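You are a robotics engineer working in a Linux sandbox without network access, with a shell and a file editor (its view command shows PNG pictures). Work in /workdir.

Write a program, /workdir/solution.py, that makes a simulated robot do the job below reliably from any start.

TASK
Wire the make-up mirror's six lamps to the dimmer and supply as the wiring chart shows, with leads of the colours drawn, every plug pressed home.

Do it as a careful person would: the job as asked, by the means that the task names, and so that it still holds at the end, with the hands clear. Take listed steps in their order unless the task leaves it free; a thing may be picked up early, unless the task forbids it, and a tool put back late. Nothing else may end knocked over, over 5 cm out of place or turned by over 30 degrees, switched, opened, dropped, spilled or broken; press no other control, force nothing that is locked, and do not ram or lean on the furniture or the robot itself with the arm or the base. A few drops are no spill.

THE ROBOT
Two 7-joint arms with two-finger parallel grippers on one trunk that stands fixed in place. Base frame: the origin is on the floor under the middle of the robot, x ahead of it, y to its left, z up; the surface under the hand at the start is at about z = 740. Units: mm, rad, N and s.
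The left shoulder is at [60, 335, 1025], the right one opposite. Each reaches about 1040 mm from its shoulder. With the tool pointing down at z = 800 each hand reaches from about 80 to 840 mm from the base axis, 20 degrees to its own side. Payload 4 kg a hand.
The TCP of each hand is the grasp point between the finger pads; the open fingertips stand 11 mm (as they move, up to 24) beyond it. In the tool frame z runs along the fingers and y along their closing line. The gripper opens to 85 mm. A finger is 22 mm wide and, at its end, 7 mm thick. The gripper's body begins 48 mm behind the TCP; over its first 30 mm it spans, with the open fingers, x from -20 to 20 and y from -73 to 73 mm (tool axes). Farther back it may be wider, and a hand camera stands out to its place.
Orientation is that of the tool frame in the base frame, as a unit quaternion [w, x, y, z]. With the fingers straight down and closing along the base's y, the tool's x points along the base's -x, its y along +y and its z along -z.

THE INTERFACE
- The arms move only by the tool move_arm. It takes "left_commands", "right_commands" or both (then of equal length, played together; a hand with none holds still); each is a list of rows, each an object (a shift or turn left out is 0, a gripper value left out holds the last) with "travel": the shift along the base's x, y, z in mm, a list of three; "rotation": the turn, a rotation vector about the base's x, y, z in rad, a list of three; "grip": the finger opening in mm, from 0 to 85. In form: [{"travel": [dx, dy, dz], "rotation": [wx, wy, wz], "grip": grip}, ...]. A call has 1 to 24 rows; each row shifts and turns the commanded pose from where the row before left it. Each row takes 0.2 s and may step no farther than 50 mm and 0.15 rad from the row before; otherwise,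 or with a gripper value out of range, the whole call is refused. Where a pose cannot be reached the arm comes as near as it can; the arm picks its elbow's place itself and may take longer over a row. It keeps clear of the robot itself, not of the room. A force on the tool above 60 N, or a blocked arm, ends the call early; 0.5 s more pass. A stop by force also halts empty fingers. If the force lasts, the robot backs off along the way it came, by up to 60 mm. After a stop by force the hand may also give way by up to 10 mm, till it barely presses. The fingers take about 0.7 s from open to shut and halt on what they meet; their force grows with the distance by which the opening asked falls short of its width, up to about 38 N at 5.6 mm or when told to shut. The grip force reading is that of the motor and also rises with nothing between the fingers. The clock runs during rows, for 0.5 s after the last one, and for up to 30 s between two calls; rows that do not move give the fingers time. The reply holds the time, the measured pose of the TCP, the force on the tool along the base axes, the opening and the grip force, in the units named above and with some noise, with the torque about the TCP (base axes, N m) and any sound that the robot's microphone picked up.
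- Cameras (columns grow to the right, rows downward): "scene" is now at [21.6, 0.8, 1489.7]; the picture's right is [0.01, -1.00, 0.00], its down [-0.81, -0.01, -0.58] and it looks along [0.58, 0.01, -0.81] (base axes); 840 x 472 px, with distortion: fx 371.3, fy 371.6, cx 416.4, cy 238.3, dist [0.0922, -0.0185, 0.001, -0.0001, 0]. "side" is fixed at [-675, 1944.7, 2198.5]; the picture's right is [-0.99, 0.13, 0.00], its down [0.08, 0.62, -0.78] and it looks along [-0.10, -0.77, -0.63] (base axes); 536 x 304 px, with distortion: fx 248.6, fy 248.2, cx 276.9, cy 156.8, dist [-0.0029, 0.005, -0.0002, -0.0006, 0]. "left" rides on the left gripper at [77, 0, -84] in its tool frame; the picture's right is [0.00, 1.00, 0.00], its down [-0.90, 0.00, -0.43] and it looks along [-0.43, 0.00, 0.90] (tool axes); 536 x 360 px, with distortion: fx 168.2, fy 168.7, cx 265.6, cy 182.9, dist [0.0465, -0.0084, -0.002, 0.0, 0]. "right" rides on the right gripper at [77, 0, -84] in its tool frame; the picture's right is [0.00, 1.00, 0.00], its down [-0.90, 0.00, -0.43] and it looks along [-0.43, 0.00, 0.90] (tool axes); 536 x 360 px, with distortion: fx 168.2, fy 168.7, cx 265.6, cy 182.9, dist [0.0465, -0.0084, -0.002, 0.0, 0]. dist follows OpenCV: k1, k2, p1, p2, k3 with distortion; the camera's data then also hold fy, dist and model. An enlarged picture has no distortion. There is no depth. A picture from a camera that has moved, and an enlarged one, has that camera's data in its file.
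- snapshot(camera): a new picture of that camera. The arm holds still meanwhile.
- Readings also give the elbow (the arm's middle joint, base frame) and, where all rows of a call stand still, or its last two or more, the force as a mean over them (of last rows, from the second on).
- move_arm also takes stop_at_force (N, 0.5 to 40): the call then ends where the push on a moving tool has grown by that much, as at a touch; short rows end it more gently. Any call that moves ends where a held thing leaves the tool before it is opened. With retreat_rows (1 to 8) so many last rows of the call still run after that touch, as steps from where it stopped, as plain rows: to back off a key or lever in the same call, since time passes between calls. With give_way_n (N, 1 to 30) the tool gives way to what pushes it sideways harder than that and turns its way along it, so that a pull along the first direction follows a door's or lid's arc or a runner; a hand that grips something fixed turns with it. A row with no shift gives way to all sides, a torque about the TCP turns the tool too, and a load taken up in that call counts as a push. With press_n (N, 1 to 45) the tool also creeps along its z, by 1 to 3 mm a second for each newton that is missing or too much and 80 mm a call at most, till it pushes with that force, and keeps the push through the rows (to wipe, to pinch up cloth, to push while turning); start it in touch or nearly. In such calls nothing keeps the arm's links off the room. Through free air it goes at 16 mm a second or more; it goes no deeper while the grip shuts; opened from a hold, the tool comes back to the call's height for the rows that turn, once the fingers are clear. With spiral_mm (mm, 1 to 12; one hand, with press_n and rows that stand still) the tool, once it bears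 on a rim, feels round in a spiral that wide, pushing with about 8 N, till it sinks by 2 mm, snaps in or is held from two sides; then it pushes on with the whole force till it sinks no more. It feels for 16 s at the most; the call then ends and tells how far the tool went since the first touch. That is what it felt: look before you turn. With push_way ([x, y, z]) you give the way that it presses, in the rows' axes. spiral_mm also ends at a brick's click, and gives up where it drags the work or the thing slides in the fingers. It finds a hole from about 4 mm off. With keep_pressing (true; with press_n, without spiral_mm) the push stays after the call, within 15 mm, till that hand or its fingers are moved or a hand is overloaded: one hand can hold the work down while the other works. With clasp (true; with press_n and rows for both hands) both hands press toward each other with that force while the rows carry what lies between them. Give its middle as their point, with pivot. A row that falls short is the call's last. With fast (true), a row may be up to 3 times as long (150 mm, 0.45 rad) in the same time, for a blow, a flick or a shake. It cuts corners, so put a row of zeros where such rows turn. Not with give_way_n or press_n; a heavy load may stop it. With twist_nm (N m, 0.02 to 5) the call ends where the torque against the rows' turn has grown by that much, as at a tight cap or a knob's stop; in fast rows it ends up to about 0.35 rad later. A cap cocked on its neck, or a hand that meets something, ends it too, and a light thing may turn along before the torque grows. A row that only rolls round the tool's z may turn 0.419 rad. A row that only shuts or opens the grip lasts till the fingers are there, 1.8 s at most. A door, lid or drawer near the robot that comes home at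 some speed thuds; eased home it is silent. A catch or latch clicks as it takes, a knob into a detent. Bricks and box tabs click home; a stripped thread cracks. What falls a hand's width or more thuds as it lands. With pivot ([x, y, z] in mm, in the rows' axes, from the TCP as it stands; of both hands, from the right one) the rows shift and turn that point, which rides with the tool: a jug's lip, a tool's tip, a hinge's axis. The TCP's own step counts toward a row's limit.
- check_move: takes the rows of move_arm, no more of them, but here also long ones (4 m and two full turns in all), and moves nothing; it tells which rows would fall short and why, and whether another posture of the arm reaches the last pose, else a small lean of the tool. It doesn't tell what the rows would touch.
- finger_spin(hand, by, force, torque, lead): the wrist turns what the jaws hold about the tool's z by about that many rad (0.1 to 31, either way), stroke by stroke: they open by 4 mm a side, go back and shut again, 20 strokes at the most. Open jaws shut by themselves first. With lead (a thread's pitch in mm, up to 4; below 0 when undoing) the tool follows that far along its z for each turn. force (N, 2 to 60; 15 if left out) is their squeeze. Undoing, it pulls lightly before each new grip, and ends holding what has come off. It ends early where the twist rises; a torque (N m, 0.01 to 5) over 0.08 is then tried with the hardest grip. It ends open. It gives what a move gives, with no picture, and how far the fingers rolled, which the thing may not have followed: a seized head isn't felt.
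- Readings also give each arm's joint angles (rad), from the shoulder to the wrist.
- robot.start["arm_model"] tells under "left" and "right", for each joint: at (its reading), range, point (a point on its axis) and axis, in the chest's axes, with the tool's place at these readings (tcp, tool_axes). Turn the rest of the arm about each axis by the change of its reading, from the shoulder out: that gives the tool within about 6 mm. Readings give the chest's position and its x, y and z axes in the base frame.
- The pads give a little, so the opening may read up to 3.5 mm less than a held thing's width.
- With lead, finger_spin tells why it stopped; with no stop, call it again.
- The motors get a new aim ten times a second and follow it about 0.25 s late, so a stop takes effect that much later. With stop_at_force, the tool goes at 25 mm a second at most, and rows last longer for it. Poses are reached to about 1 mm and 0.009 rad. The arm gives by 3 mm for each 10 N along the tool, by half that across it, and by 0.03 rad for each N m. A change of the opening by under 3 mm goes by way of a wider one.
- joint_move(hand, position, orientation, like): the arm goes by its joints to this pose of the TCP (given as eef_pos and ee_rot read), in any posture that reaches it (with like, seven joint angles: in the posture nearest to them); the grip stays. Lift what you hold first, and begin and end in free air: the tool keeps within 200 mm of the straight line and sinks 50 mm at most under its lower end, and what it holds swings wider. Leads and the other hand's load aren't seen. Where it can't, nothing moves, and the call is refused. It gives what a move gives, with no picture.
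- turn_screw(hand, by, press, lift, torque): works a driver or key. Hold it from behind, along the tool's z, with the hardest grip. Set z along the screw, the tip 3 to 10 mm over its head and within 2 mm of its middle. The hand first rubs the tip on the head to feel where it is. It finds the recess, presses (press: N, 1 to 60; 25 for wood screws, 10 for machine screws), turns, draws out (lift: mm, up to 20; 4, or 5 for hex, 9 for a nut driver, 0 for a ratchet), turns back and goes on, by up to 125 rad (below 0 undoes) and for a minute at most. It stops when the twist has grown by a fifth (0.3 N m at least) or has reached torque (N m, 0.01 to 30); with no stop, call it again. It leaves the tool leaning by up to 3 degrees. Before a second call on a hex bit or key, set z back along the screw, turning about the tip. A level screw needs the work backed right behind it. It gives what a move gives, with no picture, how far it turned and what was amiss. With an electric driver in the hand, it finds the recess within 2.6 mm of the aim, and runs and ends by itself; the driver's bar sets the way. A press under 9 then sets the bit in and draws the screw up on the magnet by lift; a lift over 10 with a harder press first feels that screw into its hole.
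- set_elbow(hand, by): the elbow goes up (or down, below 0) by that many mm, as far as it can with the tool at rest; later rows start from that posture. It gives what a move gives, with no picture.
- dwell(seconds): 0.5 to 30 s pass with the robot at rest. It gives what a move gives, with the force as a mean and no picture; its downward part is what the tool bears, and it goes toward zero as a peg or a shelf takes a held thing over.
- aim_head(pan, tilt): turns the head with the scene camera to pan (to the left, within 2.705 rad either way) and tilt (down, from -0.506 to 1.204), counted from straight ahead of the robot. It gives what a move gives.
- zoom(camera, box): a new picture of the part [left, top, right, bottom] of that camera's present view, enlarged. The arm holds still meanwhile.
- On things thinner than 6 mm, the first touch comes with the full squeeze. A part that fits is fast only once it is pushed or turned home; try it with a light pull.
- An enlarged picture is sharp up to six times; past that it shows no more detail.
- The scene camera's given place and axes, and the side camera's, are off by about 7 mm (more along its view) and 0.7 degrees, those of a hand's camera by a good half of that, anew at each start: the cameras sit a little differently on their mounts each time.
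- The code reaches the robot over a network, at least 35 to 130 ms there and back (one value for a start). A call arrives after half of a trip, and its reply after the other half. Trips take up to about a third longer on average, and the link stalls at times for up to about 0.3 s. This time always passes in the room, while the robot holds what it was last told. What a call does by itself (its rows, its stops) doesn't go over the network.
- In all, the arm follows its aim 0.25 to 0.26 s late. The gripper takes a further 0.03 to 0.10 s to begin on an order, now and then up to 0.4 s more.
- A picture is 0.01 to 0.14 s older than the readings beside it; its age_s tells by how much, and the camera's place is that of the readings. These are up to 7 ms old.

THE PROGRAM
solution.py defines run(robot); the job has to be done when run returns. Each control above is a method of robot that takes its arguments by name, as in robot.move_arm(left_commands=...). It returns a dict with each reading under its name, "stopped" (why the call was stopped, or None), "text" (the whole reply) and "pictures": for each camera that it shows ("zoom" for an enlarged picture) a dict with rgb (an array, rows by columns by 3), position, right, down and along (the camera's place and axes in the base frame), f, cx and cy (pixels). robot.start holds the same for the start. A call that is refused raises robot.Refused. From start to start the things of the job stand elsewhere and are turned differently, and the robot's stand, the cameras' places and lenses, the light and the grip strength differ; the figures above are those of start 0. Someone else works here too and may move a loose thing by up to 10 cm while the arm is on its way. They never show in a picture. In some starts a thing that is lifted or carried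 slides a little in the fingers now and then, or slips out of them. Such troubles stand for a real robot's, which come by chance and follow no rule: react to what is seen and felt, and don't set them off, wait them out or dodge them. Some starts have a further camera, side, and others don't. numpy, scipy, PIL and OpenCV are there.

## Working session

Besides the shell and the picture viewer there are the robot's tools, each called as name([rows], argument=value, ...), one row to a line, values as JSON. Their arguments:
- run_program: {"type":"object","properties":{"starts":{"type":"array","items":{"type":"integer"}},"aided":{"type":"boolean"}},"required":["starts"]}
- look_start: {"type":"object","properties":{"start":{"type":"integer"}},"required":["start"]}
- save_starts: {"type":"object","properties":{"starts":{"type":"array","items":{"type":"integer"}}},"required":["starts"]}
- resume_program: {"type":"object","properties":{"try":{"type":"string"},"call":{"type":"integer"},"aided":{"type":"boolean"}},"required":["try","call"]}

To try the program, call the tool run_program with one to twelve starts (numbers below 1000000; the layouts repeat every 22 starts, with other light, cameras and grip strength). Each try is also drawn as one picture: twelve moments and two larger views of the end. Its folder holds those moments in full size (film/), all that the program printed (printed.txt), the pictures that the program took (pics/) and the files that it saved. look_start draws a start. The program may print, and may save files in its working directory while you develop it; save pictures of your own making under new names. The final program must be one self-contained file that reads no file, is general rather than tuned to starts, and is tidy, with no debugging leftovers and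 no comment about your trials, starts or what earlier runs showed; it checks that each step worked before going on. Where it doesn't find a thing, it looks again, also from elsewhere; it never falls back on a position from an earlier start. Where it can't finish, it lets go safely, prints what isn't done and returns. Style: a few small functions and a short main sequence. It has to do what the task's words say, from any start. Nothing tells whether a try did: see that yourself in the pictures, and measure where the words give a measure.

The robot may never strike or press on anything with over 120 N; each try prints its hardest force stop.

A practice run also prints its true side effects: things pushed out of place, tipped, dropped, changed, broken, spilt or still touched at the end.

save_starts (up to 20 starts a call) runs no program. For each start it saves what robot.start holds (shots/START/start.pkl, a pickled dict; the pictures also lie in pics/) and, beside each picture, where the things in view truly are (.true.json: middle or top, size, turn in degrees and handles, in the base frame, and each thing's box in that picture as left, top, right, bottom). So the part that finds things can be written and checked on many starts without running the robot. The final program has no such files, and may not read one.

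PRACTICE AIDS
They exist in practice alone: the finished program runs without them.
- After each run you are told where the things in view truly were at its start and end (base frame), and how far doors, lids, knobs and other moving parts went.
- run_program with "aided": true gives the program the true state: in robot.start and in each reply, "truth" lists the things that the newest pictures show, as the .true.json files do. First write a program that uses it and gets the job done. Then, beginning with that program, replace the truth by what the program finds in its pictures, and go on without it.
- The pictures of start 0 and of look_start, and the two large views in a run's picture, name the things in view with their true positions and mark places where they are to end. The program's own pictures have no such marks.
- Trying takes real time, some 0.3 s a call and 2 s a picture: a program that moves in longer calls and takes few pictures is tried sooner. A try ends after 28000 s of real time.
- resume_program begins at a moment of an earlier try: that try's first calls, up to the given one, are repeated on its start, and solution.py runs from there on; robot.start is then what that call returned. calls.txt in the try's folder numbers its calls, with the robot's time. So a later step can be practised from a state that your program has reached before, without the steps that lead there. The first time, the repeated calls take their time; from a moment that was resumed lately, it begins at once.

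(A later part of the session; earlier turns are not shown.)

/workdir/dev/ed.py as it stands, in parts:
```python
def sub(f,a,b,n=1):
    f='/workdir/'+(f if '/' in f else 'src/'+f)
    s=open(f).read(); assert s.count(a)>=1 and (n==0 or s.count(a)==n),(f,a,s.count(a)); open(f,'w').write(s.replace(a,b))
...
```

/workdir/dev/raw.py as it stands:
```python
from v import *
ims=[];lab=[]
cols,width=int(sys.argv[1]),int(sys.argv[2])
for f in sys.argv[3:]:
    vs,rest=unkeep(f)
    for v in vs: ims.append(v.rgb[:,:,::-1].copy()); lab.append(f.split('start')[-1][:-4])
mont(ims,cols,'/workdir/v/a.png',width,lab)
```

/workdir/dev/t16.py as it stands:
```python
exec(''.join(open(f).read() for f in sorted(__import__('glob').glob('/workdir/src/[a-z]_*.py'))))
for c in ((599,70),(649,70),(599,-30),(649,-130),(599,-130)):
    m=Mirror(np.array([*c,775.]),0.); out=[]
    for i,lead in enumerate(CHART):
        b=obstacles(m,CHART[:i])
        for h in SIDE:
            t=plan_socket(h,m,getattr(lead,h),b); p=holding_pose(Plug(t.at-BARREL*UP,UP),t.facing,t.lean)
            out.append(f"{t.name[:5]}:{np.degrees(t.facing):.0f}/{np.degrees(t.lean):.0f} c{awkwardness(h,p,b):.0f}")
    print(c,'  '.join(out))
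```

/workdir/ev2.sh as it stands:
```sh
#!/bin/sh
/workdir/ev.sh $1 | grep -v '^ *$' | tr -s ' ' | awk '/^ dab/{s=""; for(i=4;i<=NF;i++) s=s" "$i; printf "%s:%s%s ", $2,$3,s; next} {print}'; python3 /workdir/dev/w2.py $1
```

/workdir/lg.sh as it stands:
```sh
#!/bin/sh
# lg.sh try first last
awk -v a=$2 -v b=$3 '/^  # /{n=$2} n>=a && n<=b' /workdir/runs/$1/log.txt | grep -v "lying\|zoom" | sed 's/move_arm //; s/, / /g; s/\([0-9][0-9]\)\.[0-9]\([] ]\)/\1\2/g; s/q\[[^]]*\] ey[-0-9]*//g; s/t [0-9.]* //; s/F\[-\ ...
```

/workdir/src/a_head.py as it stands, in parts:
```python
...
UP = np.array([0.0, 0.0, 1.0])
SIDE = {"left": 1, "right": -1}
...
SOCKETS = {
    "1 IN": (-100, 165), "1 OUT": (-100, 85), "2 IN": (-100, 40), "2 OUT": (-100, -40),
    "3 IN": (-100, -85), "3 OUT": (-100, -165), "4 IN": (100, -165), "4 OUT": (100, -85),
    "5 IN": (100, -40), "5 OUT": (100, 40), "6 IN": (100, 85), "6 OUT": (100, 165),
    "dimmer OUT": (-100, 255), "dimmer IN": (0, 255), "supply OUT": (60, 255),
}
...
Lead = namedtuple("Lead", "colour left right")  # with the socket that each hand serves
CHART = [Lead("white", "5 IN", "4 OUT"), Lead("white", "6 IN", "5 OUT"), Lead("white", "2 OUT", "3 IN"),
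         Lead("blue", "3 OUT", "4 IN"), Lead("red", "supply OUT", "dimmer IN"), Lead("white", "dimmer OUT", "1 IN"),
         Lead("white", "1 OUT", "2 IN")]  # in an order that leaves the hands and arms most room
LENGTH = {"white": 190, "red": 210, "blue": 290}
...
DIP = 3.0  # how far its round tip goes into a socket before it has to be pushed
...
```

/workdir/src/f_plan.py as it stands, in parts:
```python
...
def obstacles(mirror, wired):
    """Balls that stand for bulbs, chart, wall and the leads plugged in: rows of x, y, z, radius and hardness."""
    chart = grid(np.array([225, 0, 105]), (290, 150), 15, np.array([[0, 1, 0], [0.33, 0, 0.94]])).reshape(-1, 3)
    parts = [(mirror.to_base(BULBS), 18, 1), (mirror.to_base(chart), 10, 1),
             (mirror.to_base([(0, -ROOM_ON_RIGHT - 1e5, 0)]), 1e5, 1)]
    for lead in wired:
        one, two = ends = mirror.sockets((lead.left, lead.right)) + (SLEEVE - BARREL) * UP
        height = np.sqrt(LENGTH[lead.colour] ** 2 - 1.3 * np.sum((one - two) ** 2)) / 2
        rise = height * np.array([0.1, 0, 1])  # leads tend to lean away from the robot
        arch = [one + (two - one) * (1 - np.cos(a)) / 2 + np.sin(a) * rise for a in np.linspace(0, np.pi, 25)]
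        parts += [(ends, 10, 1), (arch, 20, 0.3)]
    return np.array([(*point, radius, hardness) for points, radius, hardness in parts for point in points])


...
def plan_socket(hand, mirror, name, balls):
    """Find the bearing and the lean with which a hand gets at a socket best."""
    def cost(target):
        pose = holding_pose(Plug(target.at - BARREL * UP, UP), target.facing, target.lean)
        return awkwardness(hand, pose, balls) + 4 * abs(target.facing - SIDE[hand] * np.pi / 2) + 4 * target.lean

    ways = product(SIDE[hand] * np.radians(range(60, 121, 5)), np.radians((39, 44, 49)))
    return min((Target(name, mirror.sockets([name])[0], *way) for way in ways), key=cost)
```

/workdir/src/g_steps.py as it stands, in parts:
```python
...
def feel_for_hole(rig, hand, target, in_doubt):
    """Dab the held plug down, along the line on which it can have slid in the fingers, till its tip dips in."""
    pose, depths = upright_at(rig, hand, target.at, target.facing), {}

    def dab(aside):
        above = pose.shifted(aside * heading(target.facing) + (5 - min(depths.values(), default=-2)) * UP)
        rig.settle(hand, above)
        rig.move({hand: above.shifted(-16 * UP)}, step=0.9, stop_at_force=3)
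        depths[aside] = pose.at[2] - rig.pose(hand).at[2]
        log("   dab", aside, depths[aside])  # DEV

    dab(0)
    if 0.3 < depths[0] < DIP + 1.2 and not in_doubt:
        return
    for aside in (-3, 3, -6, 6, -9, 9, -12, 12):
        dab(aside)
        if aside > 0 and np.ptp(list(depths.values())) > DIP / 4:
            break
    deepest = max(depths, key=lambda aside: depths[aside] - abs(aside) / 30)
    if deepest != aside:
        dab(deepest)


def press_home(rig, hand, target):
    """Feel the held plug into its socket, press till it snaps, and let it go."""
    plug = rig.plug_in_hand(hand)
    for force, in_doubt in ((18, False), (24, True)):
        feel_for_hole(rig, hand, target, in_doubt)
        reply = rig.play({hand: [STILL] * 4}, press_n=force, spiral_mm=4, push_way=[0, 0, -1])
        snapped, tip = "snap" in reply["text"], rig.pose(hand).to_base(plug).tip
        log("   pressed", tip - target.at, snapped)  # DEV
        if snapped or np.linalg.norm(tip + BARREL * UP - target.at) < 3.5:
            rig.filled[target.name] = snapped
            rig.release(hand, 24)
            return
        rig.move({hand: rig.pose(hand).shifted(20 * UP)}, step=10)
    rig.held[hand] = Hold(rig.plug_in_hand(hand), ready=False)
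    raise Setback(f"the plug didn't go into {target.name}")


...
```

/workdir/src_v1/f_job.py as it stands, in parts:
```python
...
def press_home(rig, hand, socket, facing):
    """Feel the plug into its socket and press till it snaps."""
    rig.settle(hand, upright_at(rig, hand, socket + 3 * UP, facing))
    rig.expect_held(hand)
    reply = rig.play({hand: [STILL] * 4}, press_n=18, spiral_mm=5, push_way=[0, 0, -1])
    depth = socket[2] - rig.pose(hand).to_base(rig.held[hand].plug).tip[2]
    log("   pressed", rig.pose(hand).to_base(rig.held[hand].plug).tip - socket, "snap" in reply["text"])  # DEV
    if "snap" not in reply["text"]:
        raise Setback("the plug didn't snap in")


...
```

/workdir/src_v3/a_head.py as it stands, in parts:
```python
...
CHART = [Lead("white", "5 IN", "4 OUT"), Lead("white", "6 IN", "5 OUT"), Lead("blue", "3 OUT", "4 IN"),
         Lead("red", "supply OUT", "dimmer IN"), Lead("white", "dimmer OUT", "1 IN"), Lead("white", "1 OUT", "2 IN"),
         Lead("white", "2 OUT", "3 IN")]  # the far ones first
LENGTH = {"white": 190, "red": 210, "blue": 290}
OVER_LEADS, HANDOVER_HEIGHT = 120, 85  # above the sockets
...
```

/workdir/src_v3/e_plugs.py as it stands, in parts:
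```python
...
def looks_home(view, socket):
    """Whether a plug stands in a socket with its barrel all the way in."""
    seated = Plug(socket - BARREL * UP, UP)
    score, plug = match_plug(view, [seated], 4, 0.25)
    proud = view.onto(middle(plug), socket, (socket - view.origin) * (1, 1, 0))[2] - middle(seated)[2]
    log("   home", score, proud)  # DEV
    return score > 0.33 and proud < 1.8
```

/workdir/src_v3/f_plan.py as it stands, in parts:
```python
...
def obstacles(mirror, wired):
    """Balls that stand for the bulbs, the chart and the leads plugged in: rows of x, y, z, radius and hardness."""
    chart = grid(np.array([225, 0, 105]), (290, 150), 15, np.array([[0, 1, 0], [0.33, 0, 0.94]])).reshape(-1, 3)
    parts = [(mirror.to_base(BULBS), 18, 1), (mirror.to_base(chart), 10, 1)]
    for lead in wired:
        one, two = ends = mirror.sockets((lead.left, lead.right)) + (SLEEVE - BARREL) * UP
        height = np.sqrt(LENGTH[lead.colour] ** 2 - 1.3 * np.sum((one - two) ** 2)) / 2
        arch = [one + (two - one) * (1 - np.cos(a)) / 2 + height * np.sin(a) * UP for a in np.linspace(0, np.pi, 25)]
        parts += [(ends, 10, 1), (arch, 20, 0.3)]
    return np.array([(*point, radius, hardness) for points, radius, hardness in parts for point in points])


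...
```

```bash
cd /workdir && ./ev2.sh 037 | cut -c1-230 | head -120
```

```text
== 037_start57
 L 5 IN;
0:2.26 0:2.46 L 6 IN; 0:1.86 0:2.31 L 2 OUT; 0:2.85 0:1.25 L 3 OUT; 0:2.34 0:0.53 L supply OUT; 0:0.38 0:2.21 L dimmer OUT; 0:2.89 0:2.10 L 1 OUT; 0:2.54 0:1.19  inhand sd [0.9 0.2 0.6 0.6] mean [ 1. -0.1 -0. 0.2] looks 29
== 037_start58
 L 5 IN;
0:2.15 0:2.32 L 6 IN; 0:0.72 0:2.74 L 2 OUT; 0:1.64 0:2.90 L 3 OUT; 0:2.13 0:1.66 L supply OUT; 0:0.08 -3:-0.42 3:1.78  SLID right [ 0.4 0.2 -0.2 3.7] t 582.40
0:2.93 L dimmer OUT; 0:1.57 0:2.38 L 1 OUT;  SETBACK the fingers didn't shut on the plug
 # 417 move_arm t 752.10 left the tool
 SETBACK stopped in row 3 (right hand): the held thing left the tool; the commanded pose is now the measured one
 # 439 move_arm t 792.30 heard: thud, thud
 SETBACK stopped in row 18 (right hand): the held thing left the tool; the commanded pose is now the measured one
0:0.89 0:1.44  inhand sd [0.4 0.4 0.5 1. ] mean [ 0.6 -0.1 0.4 -0. ] looks 29
== 037_start61
 L 5 IN;
 # 46 move_arm t 75.90 R left the tool
 SETBACK stopped in row 8 (right hand): the held thing left the tool; the commanded pose is now the measured one
 SLID right [ 0.8 0.2 -0.8 0.6] t 111.00
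0:2.88 0:2.54 L 6 IN;  SLID left [6.1 0.2 6.3 1.9] t 250.20
0:-5.76 -3:-6.66 3:-8.26 0:-5.86 0:2.51 L 2 OUT; 0:3.02 0:2.01 L 3 OUT; 0:2.77 0:2.63 L supply OUT; 0:1.39 0:0.44 L dimmer OUT; 0:2.85 0:2.75 L 1 OUT; 0:0.54 0:1.69  inhand sd [0.8 0.4 0.8 0.8] mean [0.9 0.1 0.2 0.3] looks 29
== 037_start63
 L 5 IN;
0:2.97 0:1.31 L 6 IN; 0:2.34 0:-0.14 -3:0.66 3:-0.44 -3:0.86 L 2 OUT; 0:1.86 0:1.54 L 3 OUT; 0:1.78 0:0.94 L supply OUT; 0:1.71 0:1.15 L dimmer OUT; 0:2.22 0:1.57 L 1 OUT;  # 369 move_arm t 676.70 left the tool
 SETBACK stopped in row 8 (right hand): the held thing left the tool; the commanded pose is now the measured one
 # 387 move_arm t 711.20 heard: thud, thud
 SETBACK stopped in row 11 (right hand): the held thing left the tool; the commanded pose is now the measured one
0:1.53 0:0.23 -3:-2.17 3:-2.37 0:0.23  home 0.38 -0.66
 home 0.38 -0.66
 inhand sd [0.6 0.3 0.5 0.6] mean [ 0.8 0.1 0.3 -0.1] looks 29
== 037_start64
 L 5 IN;
 SLID right [ 2. -0.5 -1.3 3.9] t 124.50
0:0.99 0:2.35 L 6 IN;  # 101 move_arm t 178.40 heard: thud
 SETBACK stopped in row 14 (right hand): the held thing left the tool; the commanded pose is now the measured one
 # 117 move_arm t 205.10 left the tool
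 SETBACK stopped in row 8 (right hand): the held thing left the tool; the commanded pose is now the measured one
0:0.51 0:1.72 L 2 OUT; 0:1.49 0:2.76 L 3 OUT;  SLID right [ 1.4 -0. -2.4 2. ] t 493.90
0:-0.58 -3:-1.18 3:0.72 0:2.06 L supply OUT; 0:1.02 0:2.69 L dimmer OUT; 0:1.71 0:2.45 L 1 OUT;  SETBACK the plug isn't where it lay
0:2.17 0:0.24 -3:0.14 3:-0.76 0:1.54  inhand sd [1.5 0.3 1.4 1.3] mean [ 0.3 -0.2 -0. 0.2] looks 29
== 037_start65
 L 5 IN;
0:1.64 0:2.45 L 6 IN; 0:0.64 0:0.41 L 2 OUT; 0:1.28 0:1.30 L 3 OUT;  # 216 move_arm t 376.40 short by 3.0 mm and 0.017 rad)
0:-1.04 -3:-1.24 3:-1.14 -6:-1.44 6:-1.44 -9:-1.34 9:-1.74  SLID left [ 0.1 0.1 0.9 13.8] t 456.20
-12:-0.74 12:-0.94 0:-0.94  pressed [ 0.52 -7.29 -3.55] False
 SLID left [-0.2 -0.2 1.3 9. ] t 487.00
0:0.86 -3:1.26 3:-0.44 -3:0.96 0:0.32 L supply OUT; 0:0.12 -3:-0.08 3:-0.08 -6:-0.38 6:-0.28 -9:-0.38 9:-0.38 -12:-0.18 12:-0.38 0:1.32 0:1.33 L dimmer OUT; 0:1.82 0:1.94 L 1 OUT; 0:0.84 0:2.98  home 0.59 2.23 L 3 OUT;
 # 509 move_arm t 905.20 force on the tool passed its limit at 60 N (the readings are from after the stop); the commanded pose is now the measured one
 SETBACK stopped in row 4 (left hand): the force on the tool passed its limit at 60 N (the readings are from after the stop); the commanded pose is now the measured one
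 home 0.63 1.59
 inhand sd [1. 0.3 0.8 1. ] mean [-0.3 -0. 0.2 0.7] looks 30
== 037_start72
 L 5 IN;
0:-0.59 -3:-0.89 3:-0.79 -6:-1.09 6:-1.09 -9:-0.99 9:-1.09 -12:-0.89 12:-1.19 0:-0.09 0:0.03 -3:0.33 3:1.43 L 6 IN; 0:0.13 -3:-0.27 3:0.53 0:-0.10 -3:-0.20 3:1.60 L 2 OUT; 0:-0.26 -3:-0.26 3:-0.66 -6:-0.66 6:-0.56 -9:-0.66 9:-0.56
== 037_start75
 L 5 IN;
0:1.51 0:1.04 L 6 IN; 0:2.92 0:0.08 -3:-0.12 3:0.68 L 2 OUT; 0:0.27 -3:0.27 3:0.27 -6:0.07 6:0.27 -9:0.07 9:0.07 -12:-0.03 12:0.07 0:1.87 0:0.32 L 3 OUT; 0:0.58 0:2.27 L supply OUT; 0:0.94 0:1.06 L dimmer OUT;  # 353 move_arm t 65
 SETBACK stopped in row 7 (right hand): the held thing left the tool; the commanded pose is now the measured one
0:2.35 0:2.02 L 1 OUT; 0:2.80 0:1.51  inhand sd [0.8 0.4 0.5 0.9] mean [0. 0. 0.2 0.2] looks 30
037_start57 597 -31 -: e215#19 w266 | 5 IN: e265#32 w258 | 6 IN: e247#101 w240 | 2 OUT: e255#158 w238 | 3 OUT: e225#255 w130 | supply OUT: e277#275 w285 | dimmer OUT: e260#332 w264 | 1 OUT: e185#387 w255
037_start58 597 -79 -: e252#20 w316 | 5 IN: e305#86 w264 | 6 IN: e319#87 w327 | 2 OUT: e307#161 w232 | 3 OUT: e235#261 w140 | supply OUT: e323#263 w296 | dimmer OUT: e301#342 w308 | 1 OUT: e273#437 w283
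037_start61 647 -30 -: e220#19 w265 | 5 IN: e248#78 w231 | 6 IN: e276#103 w247 | 2 OUT: e257#196 w227 | 3 OUT: e208#279 w162 | supply OUT: e277#280 w284 | dimmer OUT: e273#339 w247 | 1 OUT: e256#418 w226
037_start63 647 70 -: e157#4 w165 | 5 IN: e162#32 w171 | 6 IN: e162#101 w171 | 2 OUT: e153#176 w153 | 3 OUT: e167#251 w131 | supply OUT: e175#267 w184 | dimmer OUT: e155#333 w134 | 1 OUT: e111#385 w142
037_start64 598 -28 -: e220#19 w258 | 5 IN: e261#47 w236 | 6 IN: e257#133 w245 | 2 OUT: e255#190 w258 | 3 OUT: e220#290 w152 | supply OUT: e273#292 w245 | dimmer OUT: e256#359 w265 | 1 OUT: e219#428 w258
037_start65 599 21 -: e197#18 w202 | 5 IN: e205#46 w202 | 6 IN: e211#89 w215 | 2 OUT: e207#163 w220 | 3 OUT: e200#287 w164 | supply OUT: e223#305 w233 | dimmer OUT: e210#370 w220 | 1 OUT: e205#441 w183
037_start72 600 -30 -: e226#21 w254 | 5 IN: e256#48 w251 | 6 IN: e276#110 w284 | 2 OUT: e261#189 w226 | 3 OUT: e216#302 w154 | supply OUT: e270#304 w278 | dimmer OUT: e258#394 w260 | 1 OUT: e259#448 w226
037_start75 649 -129 -: e282#20 w352 | 5 IN: e308#85 w261 | 6 IN: e369#86 w377 | 2 OUT: e330#220 w227 | 3 OUT: e238#283 w133 | supply OUT: e371#285 w377 | dimmer OUT: e356#369 w266 | 1 OUT: e357#425 w297
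```

```bash
cd /workdir && ./lg.sh 037_start65 266 290 200 | cut -c1-200 | grep -v "stop_at_force"; ./lg.sh 037_start65 490 528 150; cd dev; d=../runs/037_start65; python3 raw.py 1 900 $d/end*.pkl; ls $d/pics | tail -5
```

```text
 # 266 L [493 -127 823] w10 
 dab 12 -0.94
 # 268 L [497 -138 823] w10 
 dab 0 -0.94
 # 270 L [497 -145 813] F[1.2 -6.6 9.2] w10 {'press_n': 18} ['the left tool went since the first touch: [-0.5 -6.4 -4.3]']
 pressed [ 0.52 -7.29 -3.55] False
 # 271 L [497 -138 824] w10 
 SLID left [-0.2 -0.2 1.3 9. ] t 487.00
 # 272 L [496 -138 823] w10 
 dab 0 0.86
 # 274 L [498 -140 821] w10 
 dab -3 1.26
 # 276 L [497 -133 820] w10 
 # 277 L [495 -136 821] w10 
 dab 3 -0.44
 # 279 L [497 -141 822] w10 
 dab -3 0.96
 # 281 L [496 -140 808] w10 {'press_n': 24} ['the left tool went since the first touch: [-0.8 1.1 -5.7]' 'heard: snap' 'stopped in row 4 (left hand): it sank and bears again or is held from two sides;
 pressed [-0.35 -2.67 -8.47] True
 # 282 L [496 -140 808] w23 
 # 283 R [698 -153 822] w10 
 dab 0 0.32
 # 285 R [697 -153 806] w10 {'press_n': 18} ['the right tool went since the first touch: [-0.9 -0.6 -7.0]' 'heard: snap' 'stopped in row 4 (right hand): it sank and bears again or is held from two sid
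 pressed [-0.86 -0.19 -9.55] True
 # 286 R [697 -153 806] w23 
 # 287 L [487 -113 842] w23 R [698 -185 836] w23 
 # 288 L [488 -113 944] w23 R [695 -186 944] w23 
LEAD Lead(colour='red' left='supply OUT' right='dimmer IN')
 # 289 L [396 469 1018] w23 R [421 -333 1017] w23 
 home 0.69 -0.88
 home 0.59 2.23
 home 0.61 -1.06
 home 0.71 -1.41
 home 0.60 -0.41
 home 0.71 0.00
 home 0.65 -0.32
 home 0.65 -0.54
 home 0.60 0.60
 home 0.68 -0.58
LEAD Lead(colour='blue' left='3 OUT' right='4 IN')
 # 500 L [400 469 1020] w23 R [419 -335 1020] w23 
 # 501 L [400 469 1020] w21 
 # 502 L [488 -110 940] w21 
 # 503 L [486 -112 841] w21 
 # 504 L [497 -136 811] w21 
 # 505 L [496 -138 807] w21 
 # 506 L [496 -138 807] F[-3.2 -0.8 0.8] w10 
 # 507 L [495 -138 806] F[-7.3 6.7 22] w10 {'press_n': 22} 
 INHAND left [-2.6 0.3 -0.1 2.5] t 902.10
 # 508 L [495 -138 806] w23 
 # 509 L [492 -126 815] w23 ['stops so far: 1 the hardest at 60 N' 'stopped in row 4 (left hand): the force on the tool passed its limit at 60 N (the 
SETBACK stopped in row 4 (left hand): the force on the tool passed its limit aN (the readings are from after the stop); the commanded pose is now the 
 # 510 L [483 -100 850] w23 ['stops so far: 1 the hardest at 60 N']
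 # 511 L [480 -98 944] w23 ['stops so far: 1 the hardest at 60 N']
 # 512 L [401 468 1021] w23 R [418 -334 1019] w23 ['stops so far: 1 the hardest at 60 N']
 home 0.75 -0.41
 home 0.71 0.00
 home 0.71 -0.44
 home 0.71 -0.90
 home 0.68 -0.44
 home 0.63 1.59
 home 0.61 -1.06
 home 0.71 -1.41
 home 0.59 -0.05
 home 0.71 -0.36
 home 0.65 -0.32
 home 0.65 -0.54
 home 0.60 0.60
 home 0.68 -0.24
 # 527 L [399 469 1020] w23 R [420 -335 1019] w23 ['stops so far: 1 the hardest at 60 N']
579_zoom.png
580_zoom.json
580_zoom.png
582_zoom.json
582_zoom.png
```

View /workdir/v/a.png

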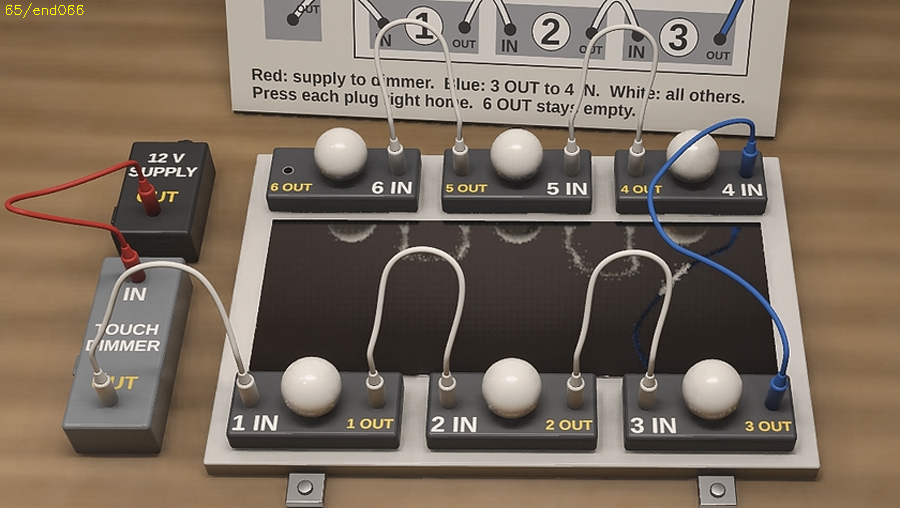

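```bash
cd /workdir && grep -E "^  # (21[4-7]|28[1278]|50[0-9]|51[012]) " runs/037_start65/log.txt | sed 's/ R \[[^e]*ey[-0-9]*//; s/move_arm //' | cut -c1-135; echo; for s in 61 63; do awk '/LEAD.*3 OUT/{f=1} f&&/pressed/{c++} f&&c==2&&/move_arm/{print; if(++k==3) exit}' runs/037_start$s/log.txt | sed 's/ R \[[^e]*ey[-0-9]*//; s/move_arm //' | cut -c1-135; done
```

```text
  # 214 t 370.90 L [577.6, 407.1, 764.3] F[-0.2, 0.7, -0.4] w21.6 q[-0.1, 0.8, 0.1, 1.6, -0.2, 0.7, -0.8] ey356 {'stop_at_force': 12} 
  # 215 t 372.00 L [577.6, 407.1, 764.5] F[1.1, -0.1, 0.3] w10.9 q[-0.1, 0.8, 0.1, 1.6, -0.2, 0.7, -0.8] ey356  
  # 216 t 376.40 L [567.9, 406.6, 1212.6] F[-0.1, -0.1, 0.2] w10.9 q[-0.1, 0.6, 0.1, 0.5, -0.1, 2.1, -0.9] ey366  ['left hand out of re
  # 217 t 378.60 L [351.6, 407.2, 1209.8] F[0.0, 0.2, -0.7] w10.9 q[-0.1, -0.0, 0.1, 1.4, 0.0, 1.8, -0.9] ey334  
  # 281 t 515.50 L [496.4, -140.8, 808.2] F[-1.2, 0.3, -0.4] w10.5 q[0.2, 0.9, -0.7, 1.8, -1.3, -0.1, -1.1] ey259 {'press_n': 24} ['the
  # 282 t 516.50 L [496.5, -140.8, 808.1] F[0.2, 0.1, -0.9] w23.3 q[0.2, 0.9, -0.7, 1.8, -1.3, -0.1, -1.1] ey259  
  # 287 t 525.80 L [487.7, -113.3, 842.5] F[-0.2, 0.3, 0.4] w23.3 q[0.3, 0.8, -0.6, 1.9, -1.3, 0.0, -1.1] ey262  
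  # 288 t 528.00 L [488.4, -113.8, 944.8] F[0.3, 1.2, 0.4] w23.3 q[0.6, 0.5, -0.0, 1.8, -1.0, 0.4, -1.7] ey213  
  # 500 t 889.70 L [400.0, 469.7, 1020.5] F[0.4, 0.7, 1.0] w23.5 q[-0.4, 0.2, 0.0, 1.8, -0.0, 1.2, 0.4] ey364  
  # 501 t 891.00 L [400.1, 469.7, 1020.5] F[-1.5, -0.6, 0.3] w21.6 q[-0.4, 0.2, 0.0, 1.8, -0.0, 1.2, 0.4] ey364  
  # 502 t 894.70 L [488.0, -110.7, 940.5] F[-0.8, -0.6, 0.2] w21.6 q[0.5, 0.5, -0.2, 1.8, -0.8, 0.4, -1.8] ey233  
  # 503 t 896.00 L [486.1, -112.0, 841.4] F[-0.2, 0.6, -0.4] w21.6 q[0.3, 0.8, -0.6, 1.9, -1.0, 0.0, -1.5] ey263  
  # 504 t 897.80 L [497.2, -136.1, 811.1] F[-0.6, -0.3, -0.2] w21.6 q[0.3, 0.9, -0.5, 1.8, -1.0, -0.0, -1.5] ey239  
  # 505 t 898.90 L [496.9, -138.2, 807.3] F[-0.4, -0.1, 0.4] w21.6 q[0.3, 0.9, -0.6, 1.8, -1.0, -0.0, -1.5] ey240  
  # 506 t 899.90 L [496.0, -138.3, 807.4] F[-3.2, -0.8, 0.8] w10.8 q[0.3, 0.9, -0.6, 1.8, -1.0, -0.0, -1.5] ey237  
  # 507 t 902.10 L [495.9, -138.4, 806.5] F[-7.3, 6.7, 22.1] w10.8 q[0.3, 0.9, -0.6, 1.8, -0.9, -0.1, -1.5] ey249 {'press_n': 22} 
  # 508 t 903.90 L [495.9, -138.3, 806.6] F[0.1, 0.5, -0.3] w23.6 q[0.3, 0.9, -0.6, 1.8, -0.9, -0.1, -1.5] ey249  
  # 509 t 905.20 L [492.1, -126.9, 815.6] F[0.3, 0.8, 1.6] w23.6 q[0.2, 0.9, -0.6, 1.8, -0.9, -0.1, -1.5] ey258  ['stops so far: 1, the
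  # 510 t 906.60 L [483.0, -100.3, 850.5] F[0.4, 0.2, 0.0] w23.6 q[0.2, 0.8, -0.6, 1.9, -1.0, 0.0, -1.5] ey277  ['stops so far: 1, the 
  # 511 t 908.50 L [480.3, -98.7, 944.0] F[-0.3, 0.1, -0.1] w23.6 q[0.5, 0.5, -0.2, 1.8, -0.9, 0.4, -1.8] ey246  ['stops so far: 1, the
  # 512 t 912.90 L [401.4, 468.9, 1021.5] F[0.4, -1.3, 0.1] w23.6 q[-0.4, 0.2, 0.0, 1.8, -0.0, 1.2, 0.4] ey362  ['stops so far: 1, the 

  # 277 t 496.60  
  # 278 t 498.00 L [535.8, -162.4, 844.9] F[-0.1, -1.3, 0.2] w23.6 q[0.6, 0.8, -0.1, 1.6, -1.0, 0.3, -1.7] ey161  
  # 279 t 499.20 L [535.7, -163.5, 945.4] F[0.5, -0.3, 0.4] w23.6 q[0.7, 0.6, 0.1, 1.5, -0.8, 0.6, -1.9] ey164  
  # 249 t 452.60  
  # 250 t 454.00 L [531.6, -63.3, 843.9] F[0.6, -0.1, 0.9] w24.0 q[0.2, 0.8, -0.5, 1.8, -1.2, 0.1, -1.3] ey277  
  # 251 t 455.20 L [531.7, -63.9, 944.9] F[-0.9, -0.7, 0.4] w24.0 q[0.5, 0.5, -0.0, 1.8, -0.9, 0.4, -1.7] ey234  
```

```bash
cd /workdir/dev && python3 - <<'P'
from ed import *
sub('a_head.py','''Lead("white", "2 OUT", "3 IN"),
         Lead("blue", "3 OUT", "4 IN"), Lead("red", "supply OUT", "dimmer IN"), Lead("white", "dimmer OUT", "1 IN"),
         Lead("white", "1 OUT", "2 IN")]''','''Lead("white", "1 OUT", "2 IN"),
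         Lead("white", "2 OUT", "3 IN"), Lead("blue", "3 OUT", "4 IN"), Lead("red", "supply OUT", "dimmer IN"),
         Lead("white", "dimmer OUT", "1 IN")]''')
sub('f_plan.py','''        rise = height * np.array([0.1, 0, 1])  # leads tend to lean away from the robot
        arch = [one + (two - one) * (1 - np.cos(a)) / 2 + np.sin(a) * rise for a in np.linspace(0, np.pi, 25)]''','''        arch = [one + (two - one) * (1 - np.cos(a)) / 2 + height * np.sin(a) * UP for a in np.linspace(0, np.pi, 25)]''')
sub('f_plan.py','''    ways = product(SIDE[hand] * np.radians(range(60, 121, 5)), np.radians((39, 44, 49)))''','''    widest = 90 if SOCKETS[name][0] < 0 else 120  # near the robot, leaning toward it would straighten the wrist
    ways = product(SIDE[hand] * np.radians(range(60, widest + 1, 5)), np.radians((39, 44, 49)))''')
sub('g_steps.py','if 0.3 < depths[0] < DIP + 1.2 and not in_doubt:','if -2 < depths[0] < DIP + 1.2 and not in_doubt:')
sub('g_steps.py','''    """Dab the held plug down, along the line on which it can have slid in the fingers, till its tip dips in."""''','''    """Set the held plug down. If it may have slid in the fingers, dab it along that line till its tip dips in."""''')
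sub('g_steps.py','spiral_mm=4','spiral_mm=5')
sub('e_plugs.py','proud < 1.8','proud < 2.8')
P
cd ..; python3 dev/t16.py; ./mk.sh x2; grep -h "home" runs/03[5-7]*/log.txt | grep -v '#' | awk '{print $3}' | sort -n | awk '{a[NR]=$1} END{print a[1],a[int(NR*.05)],a[int(NR/2)],a[int(NR*.95)],a[NR-4],a[NR-2],a[NR]}'
```

```text
(599, 70) 5 IN:90/39 c1  4 OUT:-90/39 c1  6 IN:90/39 c1  5 OUT:-120/39 c18  1 OUT:90/39 c1  2 IN:-90/39 c1  2 OUT:60/39 c18  3 IN:-90/39 c1  3 OUT:60/39 c18  4 IN:-90/44 c0  suppl:90/39 c0  dimme:-90/39 c0  dimme:90/39 c0  1 IN:-60/39 c18
(649, 70) 5 IN:90/39 c1  4 OUT:-90/39 c1  6 IN:90/39 c1  5 OUT:-120/39 c18  1 OUT:90/39 c1  2 IN:-90/39 c1  2 OUT:60/39 c18  3 IN:-90/39 c1  3 OUT:60/39 c18  4 IN:-90/44 c0  suppl:90/39 c0  dimme:-100/44 c0  dimme:90/39 c0  1 IN:-60/39 c18
(599, -30) 5 IN:90/39 c1  4 OUT:-90/39 c1  6 IN:90/39 c1  5 OUT:-120/39 c18  1 OUT:90/39 c1  2 IN:-90/39 c1  2 OUT:60/39 c18  3 IN:-90/39 c1  3 OUT:60/39 c18  4 IN:-90/44 c0  suppl:90/39 c0  dimme:-90/39 c0  dimme:90/39 c0  1 IN:-60/39 c18
(649, -130) 5 IN:105/39 c2  4 OUT:-90/39 c1  6 IN:90/39 c1  5 OUT:-120/39 c18  1 OUT:90/39 c1  2 IN:-90/39 c1  2 OUT:60/39 c18  3 IN:-90/39 c1  3 OUT:70/39 c22  4 IN:-90/44 c0  suppl:90/39 c0  dimme:-90/39 c0  dimme:90/39 c0  1 IN:-60/39 c18
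(599, -130) 5 IN:90/39 c1  4 OUT:-90/39 c1  6 IN:90/39 c1  5 OUT:-120/39 c18  1 OUT:90/39 c1  2 IN:-90/39 c1  2 OUT:60/39 c18  3 IN:-90/39 c1  3 OUT:60/39 c18  4 IN:-90/44 c0  suppl:90/39 c0  dimme:-90/39 c0  dimme:90/39 c0  1 IN:-60/39 c18
1131 solution.py
-1.87 -1.41 -0.44 0.37 0.76 0.80 2.23
```

run_program(starts=[65,72,75,15,18,67], aided=true)

```text
start 65: the program ran to its end; ended at 754 s after 459 calls; force stops 0; side effects: none; picture: runs/038_start65/film.png
truly, at the start (base frame, mm): red link lead middle [781.0, 434.0, 743.0]; red barrel plug middle [740.0, 370.0, 745.0], turned -21.0 degrees; red barrel plug middle [782.0, 358.0, 745.0], turned 172.0 degrees; blue link lead middle [635.0, 482.0, 742.0]; blue barrel plug middle [576.0, 406.0, 745.0], turned -24.0 degrees; blue barrel plug middle [616.0, 388.0, 745.0], turned 155.0 degrees; white link lead middle [405.0, 321.0, 743.0]; white barrel plug middle [390.0, 251.0, 745.0], turned 2.0 degrees; white barrel plug middle [434.0, 256.0, 745.0], turned -168.0 degrees; white link lead middle [442.0, -288.0, 743.0]; white barrel plug middle [386.0, -244.0, 745.0], turned 38.0 degrees; white barrel plug middle [422.0, -220.0, 745.0], turned -151.0 degrees; white link lead middle [581.0, -330.0, 743.0]; white barrel plug middle [541.0, -271.0, 745.0], turned 20.0 degrees; white barrel plug middle [583.0, -258.0, 745.0], turned -169.0 degrees; white link lead middle [643.0, -298.0, 743.0]
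truly, at the end (base frame, mm): red link lead middle [617.0, 302.0, 841.0]; red barrel plug middle [598.0, 275.0, 786.0], turned -74.0 degrees; red barrel plug middle [658.0, 275.0, 786.0], turned 76.0 degrees; blue link lead middle [605.0, -116.0, 824.0]; blue barrel plug middle [498.0, -145.0, 786.0], turned 103.0 degrees; blue barrel plug middle [698.0, -145.0, 786.0], turned -126.0 degrees; white link lead middle [715.0, 88.0, 849.0]; white barrel plug middle [698.0, 105.0, 786.0], turned 166.0 degrees; white barrel plug middle [698.0, 60.0, 786.0], turned -173.0 degrees; white link lead middle [710.0, -48.0, 851.0]; white barrel plug middle [698.0, -65.0, 786.0], turned -167.0 degrees; white barrel plug middle [698.0, -20.0, 786.0], turned 149.0 degrees; white link lead middle [512.0, 76.0, 849.0]; white barrel plug middle [498.0, 60.0, 786.0], turned -166.0 degrees; white barrel plug middle [498.0, 105.0, 786.0], turned 152.0 degrees; white link lead middle [509.0, -52.0, 848.0]
All seven leads are plugged in.

start 72: the program ran to its end; ended at 763 s after 455 calls; force stops 0; side effects: none; picture: runs/038_start72/film.png
truly, at the start (base frame, mm): red link lead middle [761.0, 385.0, 743.0]; red barrel plug middle [745.0, 310.0, 745.0], turned -1.0 degrees; red barrel plug middle [789.0, 314.0, 745.0], turned -166.0 degrees; blue link lead middle [594.0, 417.0, 742.0]; blue barrel plug middle [612.0, 323.0, 745.0], turned 24.0 degrees; blue barrel plug middle [652.0, 341.0, 745.0], turned -157.0 degrees; white link lead middle [373.0, 310.0, 743.0]; white barrel plug middle [394.0, 241.0, 745.0], turned 31.0 degrees; white barrel plug middle [430.0, 267.0, 745.0], turned -139.0 degrees; white link lead middle [427.0, -369.0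, 743.0]; white barrel plug middle [401.0, -303.0, 745.0], turned 8.0 degrees; white barrel plug middle [445.0, -300.0, 745.0], turned 178.0 degrees; white link lead middle [577.0, -391.0, 743.0]; white barrel plug middle [535.0, -333.0, 745.0], turned -174.0 degrees; white barrel plug middle [577.0, -320.0, 745.0], turned 24.0 degrees; white link lead middle [626.0, -342.0, 745.0]
truly, at the end (base frame, mm): red link lead middle [616.0, 252.0, 841.0]; red barrel plug middle [598.0, 225.0, 786.0], turned -74.0 degrees; red barrel plug middle [658.0, 225.0, 786.0], turned 76.0 degrees; blue link lead middle [604.0, -166.0, 824.0]; blue barrel plug middle [498.0, -195.0, 786.0], turned 105.0 degrees; blue barrel plug middle [698.0, -195.0, 786.0], turned -124.0 degrees; white link lead middle [715.0, 38.0, 849.0]; white barrel plug middle [698.0, 55.0, 786.0], turned 165.0 degrees; white barrel plug middle [699.0, 11.0, 786.0], turned 179.0 degrees; white link lead middle [710.0, -98.0, 851.0]; white barrel plug middle [698.0, -115.0, 786.0], turned -165.0 degrees; white barrel plug middle [698.0, -70.0, 786.0], turned 134.0 degrees; white link lead middle [510.0, 24.0, 850.0]; white barrel plug middle [498.0, 10.0, 786.0], turned -167.0 degrees; white barrel plug middle [498.0, 55.0, 786.0], turned 165.0 degrees; white link lead middle [511.0, -101.0, 847.0]
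All seven leads are plugged in.

start 75: the program ran to its end; ended at 799 s after 454 calls; force stops 0; side effects: none; picture: runs/038_start75/film.png
truly, at the start (base frame, mm): red link lead middle [801.0, 280.0, 743.0]; red barrel plug middle [758.0, 217.0, 745.0], turned -24.0 degrees; red barrel plug middle [800.0, 203.0, 745.0], turned 170.0 degrees; blue link lead middle [668.0, 316.0, 742.0]; blue barrel plug middle [627.0, 230.0, 745.0], turned -12.0 degrees; blue barrel plug middle [670.0, 220.0, 745.0], turned 167.0 degrees; white link lead middle [432.0, 253.0, 743.0]; white barrel plug middle [429.0, 181.0, 745.0], turned 11.0 degrees; white barrel plug middle [471.0, 193.0, 745.0], turned -159.0 degrees; white link lead middle [458.0, -422.0, 743.0]; white barrel plug middle [444.0, -352.0, 745.0], turned -2.0 degrees; white barrel plug middle [487.0, -357.0, 745.0], turned 169.0 degrees; white link lead middle [598.0, -435.0, 743.0]; white barrel plug middle [580.0, -366.0, 745.0], turned 1.0 degrees; white barrel plug middle [624.0, -369.0, 745.0], turned 172.0 degrees; white link lead middle [661.0, -476.0, 743.0]
truly, at the end (base frame, mm): red link lead middle [689.0, 124.0, 855.0]; red barrel plug middle [708.0, 125.0, 786.0], turned 161.0 degrees; red barrel plug middle [648.0, 125.0, 786.0], turned -138.0 degrees; blue link lead middle [656.0, -262.0, 826.0]; blue barrel plug middle [549.0, -294.0, 786.0], turned 113.0 degrees; blue barrel plug middle [748.0, -295.0, 786.0], turned -120.0 degrees; white link lead middle [765.0, -62.0, 849.0]; white barrel plug middle [748.0, -44.0, 786.0], turned 167.0 degrees; white barrel plug middle [748.0, -90.0, 786.0], turned -177.0 degrees; white link lead middle [763.0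, -196.0, 850.0]; white barrel plug middle [748.0, -214.0, 786.0], turned -165.0 degrees; white barrel plug middle [748.0, -170.0, 786.0], turned 168.0 degrees; white link lead middle [562.0, -74.0, 849.0]; white barrel plug middle [548.0, -90.0, 786.0], turned -166.0 degrees; white barrel plug middle [548.0, -45.0, 786.0], turned 154.0 degrees; white link lead middle [559.0, -198.0, 849.0]
All seven leads are plugged in.

start 15: the program ran to its end; ended at 781 s after 435 calls; force stops 0; side effects: none; picture: runs/038_start15/film.png
truly, at the start (base frame, mm): red link lead middle [737.0, 485.0, 743.0]; red barrel plug middle [738.0, 408.0, 745.0], turned 12.0 degrees; red barrel plug middle [780.0, 422.0, 745.0], turned -154.0 degrees; blue link lead middle [645.0, 485.0, 742.0]; blue barrel plug middle [574.0, 421.0, 745.0], turned -34.0 degrees; blue barrel plug middle [610.0, 396.0, 745.0], turned 145.0 degrees; white link lead middle [383.0, 374.0, 743.0]; white barrel plug middle [381.0, 302.0, 745.0], turned 12.0 degrees; white barrel plug middle [423.0, 315.0, 745.0], turned -158.0 degrees; white link lead middle [374.0, -237.0, 743.0]; white barrel plug middle [389.0, -168.0, 745.0], turned -26.0 degrees; white barrel plug middle [427.0, -190.0, 745.0], turned 145.0 degrees; white link lead middle [572.0, -244.0, 743.0]; white barrel plug middle [538.0, -181.0, 745.0], turned 15.0 degrees; white barrel plug middle [581.0, -173.0, 745.0], turned -174.0 degrees; white link lead middle [677.0, -291.0, 743.0]
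truly, at the end (base frame, mm): red link lead middle [610.0, 352.0, 828.0]; red barrel plug middle [598.0, 325.0, 786.0], turned -105.0 degrees; red barrel plug middle [658.0, 326.0, 786.0], turned 100.0 degrees; blue link lead middle [604.0, -67.0, 826.0]; blue barrel plug middle [498.0, -95.0, 786.0], turned 104.0 degrees; blue barrel plug middle [698.0, -95.0, 786.0], turned -122.0 degrees; white link lead middle [707.0, 21.0, 842.0]; white barrel plug middle [698.0, 30.0, 786.0], turned 166.0 degrees; white barrel plug middle [698.0, -15.0, 786.0], turned -137.0 degrees; white link lead middle [710.0, 124.0, 850.0]; white barrel plug middle [698.0, 110.0, 786.0], turned 163.0 degrees; white barrel plug middle [698.0, 155.0, 786.0], turned 142.0 degrees; white link lead middle [511.0, 125.0, 850.0]; white barrel plug middle [498.0, 110.0, 786.0], turned -163.0 degrees; white barrel plug middle [498.0, 155.0, 786.0], turned 156.0 degrees; white link lead middle [509.0, -1.0, 850.0]
All seven leads are plugged in.

start 18: the program ran to its end; ended at 763 s after 458 calls; force stops 0; side effects: none; picture: runs/038_start18/film.png
truly, at the start (base frame, mm): red link lead middle [774.0, 376.0, 743.0]; red barrel plug middle [740.0, 307.0, 745.0], turned -15.0 degrees; red barrel plug middle [783.0, 300.0, 745.0], turned 178.0 degrees; blue link lead middle [664.0, 351.0, 742.0]; blue barrel plug middle [650.0, 256.0, 745.0], turned 5.0 degrees; blue barrel plug middle [694.0, 259.0, 745.0], turned -176.0 degrees; white link lead middle [522.0, 348.0, 743.0]; white barrel plug middle [480.0, 290.0, 745.0], turned -22.0 degrees; white barrel plug middle [522.0, 277.0, 745.0], turned 168.0 degrees; white link lead middle [475.0, -400.0,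 743.0]; white barrel plug middle [471.0, -328.0, 745.0], turned -11.0 degrees; white barrel plug middle [514.0, -340.0, 745.0], turned 160.0 degrees; white link lead middle [639.0, -431.0, 745.0]; white barrel plug middle [587.0, -379.0, 745.0], turned -151.0 degrees; white barrel plug middle [626.0, -365.0, 746.0], turned -175.0 degrees; white link lead middle [691.0, -432.0, 745.0]
truly, at the end (base frame, mm): red link lead middle [689.0, 177.0, 855.0]; red barrel plug middle [708.0, 176.0, 786.0], turned 159.0 degrees; red barrel plug middle [648.0, 175.0, 786.0], turned -135.0 degrees; blue link lead middle [648.0, -269.0, 836.0]; blue barrel plug middle [748.0, -245.0, 786.0], turned -89.0 degrees; blue barrel plug middle [548.0, -245.0, 786.0], turned 133.0 degrees; white link lead middle [764.0, -14.0, 849.0]; white barrel plug middle [748.0, 5.0, 786.0], turned 163.0 degrees; white barrel plug middle [748.0, -40.0, 786.0], turned -168.0 degrees; white link lead middle [763.0, -147.0, 850.0]; white barrel plug middle [748.0, -165.0, 786.0], turned -166.0 degrees; white barrel plug middle [748.0, -119.0, 786.0], turned 159.0 degrees; white link lead middle [562.0, -26.0, 849.0]; white barrel plug middle [548.0, -40.0, 786.0], turned -162.0 degrees; white barrel plug middle [548.0, 5.0, 786.0], turned 145.0 degrees; white link lead middle [558.0, -154.0, 847.0]
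All seven leads are plugged in.

start 67: the program ran to its end; ended at 764 s after 454 calls; force stops 0; side effects: none; picture: runs/038_start67/film.png
truly, at the start (base frame, mm): red link lead middle [823.0, 344.0, 743.0]; red barrel plug middle [775.0, 284.0, 745.0], turned -27.0 degrees; red barrel plug middle [816.0, 268.0, 745.0], turned 166.0 degrees; blue link lead middle [633.0, 431.0, 742.0]; blue barrel plug middle [615.0, 337.0, 745.0], turned 3.0 degrees; blue barrel plug middle [659.0, 339.0, 745.0], turned -178.0 degrees; white link lead middle [472.0, 391.0, 743.0]; white barrel plug middle [462.0, 320.0, 745.0], turned 6.0 degrees; white barrel plug middle [505.0, 328.0, 745.0], turned -164.0 degrees; white link lead middle [412.0, -265.0, 743.0]; white barrel plug middle [379.0, -201.0, 745.0], turned 13.0 degrees; white barrel plug middle [423.0, -194.0, 745.0], turned -176.0 degrees; white link lead middle [551.0, -338.0, 743.0]; white barrel plug middle [527.0, -270.0, 745.0], turned 6.0 degrees; white barrel plug middle [571.0, -269.0, 745.0], turned 176.0 degrees; white link lead middle [621.0, -392.0, 743.0]
truly, at the end (base frame, mm): red link lead middle [638.0, 228.0, 856.0]; red barrel plug middle [658.0, 226.0, 786.0], turned 162.0 degrees; red barrel plug middle [598.0, 225.0, 786.0], turned -147.0 degrees; blue link lead middle [604.0, -167.0, 828.0]; blue barrel plug middle [498.0, -195.0, 786.0], turned 104.0 degrees; blue barrel plug middle [698.0, -195.0, 786.0], turned -119.0 degrees; white link lead middle [713.0, 37.0, 850.0]; white barrel plug middle [698.0, 55.0, 786.0], turned 166.0 degrees; white barrel plug middle [698.0, 10.0, 786.0], turned 180.0 degrees; white link lead middle [711.0, -98.0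, 851.0]; white barrel plug middle [698.0, -115.0, 786.0], turned -164.0 degrees; white barrel plug middle [698.0, -70.0, 786.0], turned 148.0 degrees; white link lead middle [511.0, 26.0, 850.0]; white barrel plug middle [498.0, 10.0, 786.0], turned -165.0 degrees; white barrel plug middle [498.0, 56.0, 786.0], turned 146.0 degrees; white link lead middle [506.0, -102.0, 850.0]
All seven leads are plugged in.
```

```bash
cd /workdir && ./ev2.sh 038 | cut -c1-330 | head -90
```

```text
== 038_start15
 L 5 IN;
0:1.28 0:2.99 L 6 IN; 0:2.06 0:2.11 L 1 OUT; 0:1.71 0:3.70 L 2 OUT; 0:-0.31 0:2.56 L 3 OUT; 0:0.62 0:2.18 L supply OUT; 0:2.00 0:1.12 L dimmer OUT; 0:2.55 0:2.13  inhand sd [0.9 0.3 1. 0.7] mean [ 0.6 -0.1 0.5 0.2] looks 29
== 038_start18
 L 5 IN;
0:2.41 0:2.45 L 6 IN; 0:2.49 0:2.95 L 1 OUT; 0:1.51 0:1.60 L 2 OUT; 0:1.57 0:2.89 L 3 OUT;  # 263 move_arm t 475.80 short by 6.0 mm and 0.0 rad)
 hanging [-26.59 64.83 40.39] [-0.45 0.02 0.89] 0.32 0.18 gap 0
 MISS
0:1.14 0:2.72 L supply OUT; 0:1.84 0:1.99 L dimmer OUT; 0:0.76 0:2.06  inhand sd [0.7 0.4 0.7 0.6] mean [ 0.8 0.1 0.2 -0.1] looks 32
== 038_start65
 L 5 IN;
0:0.94 0:1.37 L 6 IN; 0:0.25 0:0.73 L 1 OUT; 0:0.88 0:2.72 L 2 OUT; 0:1.43 0:0.88 L 3 OUT; 0:0.15 0:0.44 L supply OUT; 0:0.46 0:1.52 L dimmer OUT; 0:-0.32 0:2.07  home 0.69 1.26
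 home 0.69 1.26
 inhand sd [0.9 0.2 0.5 0.9] mean [-0.1 -0.1 -0. 0.4] looks 30
== 038_start67
 L 5 IN;
0:2.51 0:1.24 L 6 IN; 0:1.49 0:1.88 L 1 OUT; 0:2.09 0:2.79 L 2 OUT; 0:1.29 0:1.01 L 3 OUT; 0:0.86 0:1.97 L supply OUT; 0:1.19 0:1.52 L dimmer OUT; 0:1.52 0:2.13  inhand sd [0.8 0.2 0.8 0.6] mean [ 0.7 -0.1 -0. 0.3] looks 29
== 038_start72
 L 5 IN;
0:-0.44 0:-0.57 L 6 IN; 0:0.94 0:2.36 L 1 OUT; 0:1.35 0:0.53 L 2 OUT; 0:0.47 0:0.96 L 3 OUT; 0:0.22 0:0.76 L supply OUT; 0:0.12 0:0.93 L dimmer OUT; 0:-1.74 0:1.07  inhand sd [1.1 0.3 0.5 0.9] mean [-0.2 0.1 -0.2 0.3] looks 28
== 038_start75
 L 5 IN;
0:0.31 0:0.37 L 6 IN; 0:0.09 0:0.76 L 1 OUT; 0:0.56 0:0.43 L 2 OUT; 0:1.95 0:1.25 L 3 OUT; 0:1.93 0:2.01 L supply OUT; 0:0.40 0:2.28 L dimmer OUT; 0:-0.08 0:0.57  inhand sd [0.6 0.3 0.4 1.2] mean [-0.1 0. 0.3 0.2] looks 30
038_start15 597 71 -: e154#18 w163 | 5 IN: e156#31 w163 | 6 IN: e167#109 w152 | 1 OUT: e160#138 w170 | 2 OUT: e156#206 w152 | 3 OUT: e139#297 w105 | supply OUT: e156#299 w163 | dimmer OUT: e102#366 w170
038_start18 647 -80 -: e214#18 w303 | 5 IN: e294#86 w280 | 6 IN: e326#103 w334 | 1 OUT: e297#171 w258 | 2 OUT: e319#193 w238 | 3 OUT: e210#312 w96 | supply OUT: e313#314 w321 | dimmer OUT: e271#404 w284
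038_start65 599 21 -: e193#18 w202 | 5 IN: e205#46 w202 | 6 IN: e214#103 w215 | 1 OUT: e208#158 w208 | 2 OUT: e208#215 w202 | 3 OUT: e153#315 w114 | supply OUT: e204#333 w213 | dimmer OUT: e207#388 w183
038_start67 597 -29 -: e208#19 w252 | 5 IN: e266#45 w252 | 6 IN: e261#86 w265 | 1 OUT: e255#159 w250 | 2 OUT: e254#215 w235 | 3 OUT: e184#312 w141 | supply OUT: e253#329 w264 | dimmer OUT: e241#380 w252
038_start72 600 -30 -: e228#21 w254 | 5 IN: e259#48 w261 | 6 IN: e273#87 w284 | 1 OUT: e257#161 w258 | 2 OUT: e249#217 w245 | 3 OUT: e183#312 w142 | supply OUT: e256#314 w265 | dimmer OUT: e256#385 w241
038_start75 649 -129 -: e236#19 w352 | 5 IN: e314#88 w261 | 6 IN: e372#89 w377 | 1 OUT: e353#176 w329 | 2 OUT: e365#215 w219 | 3 OUT: e237#311 w145 | supply OUT: e357#313 w364 | dimmer OUT: e355#382 w306
```

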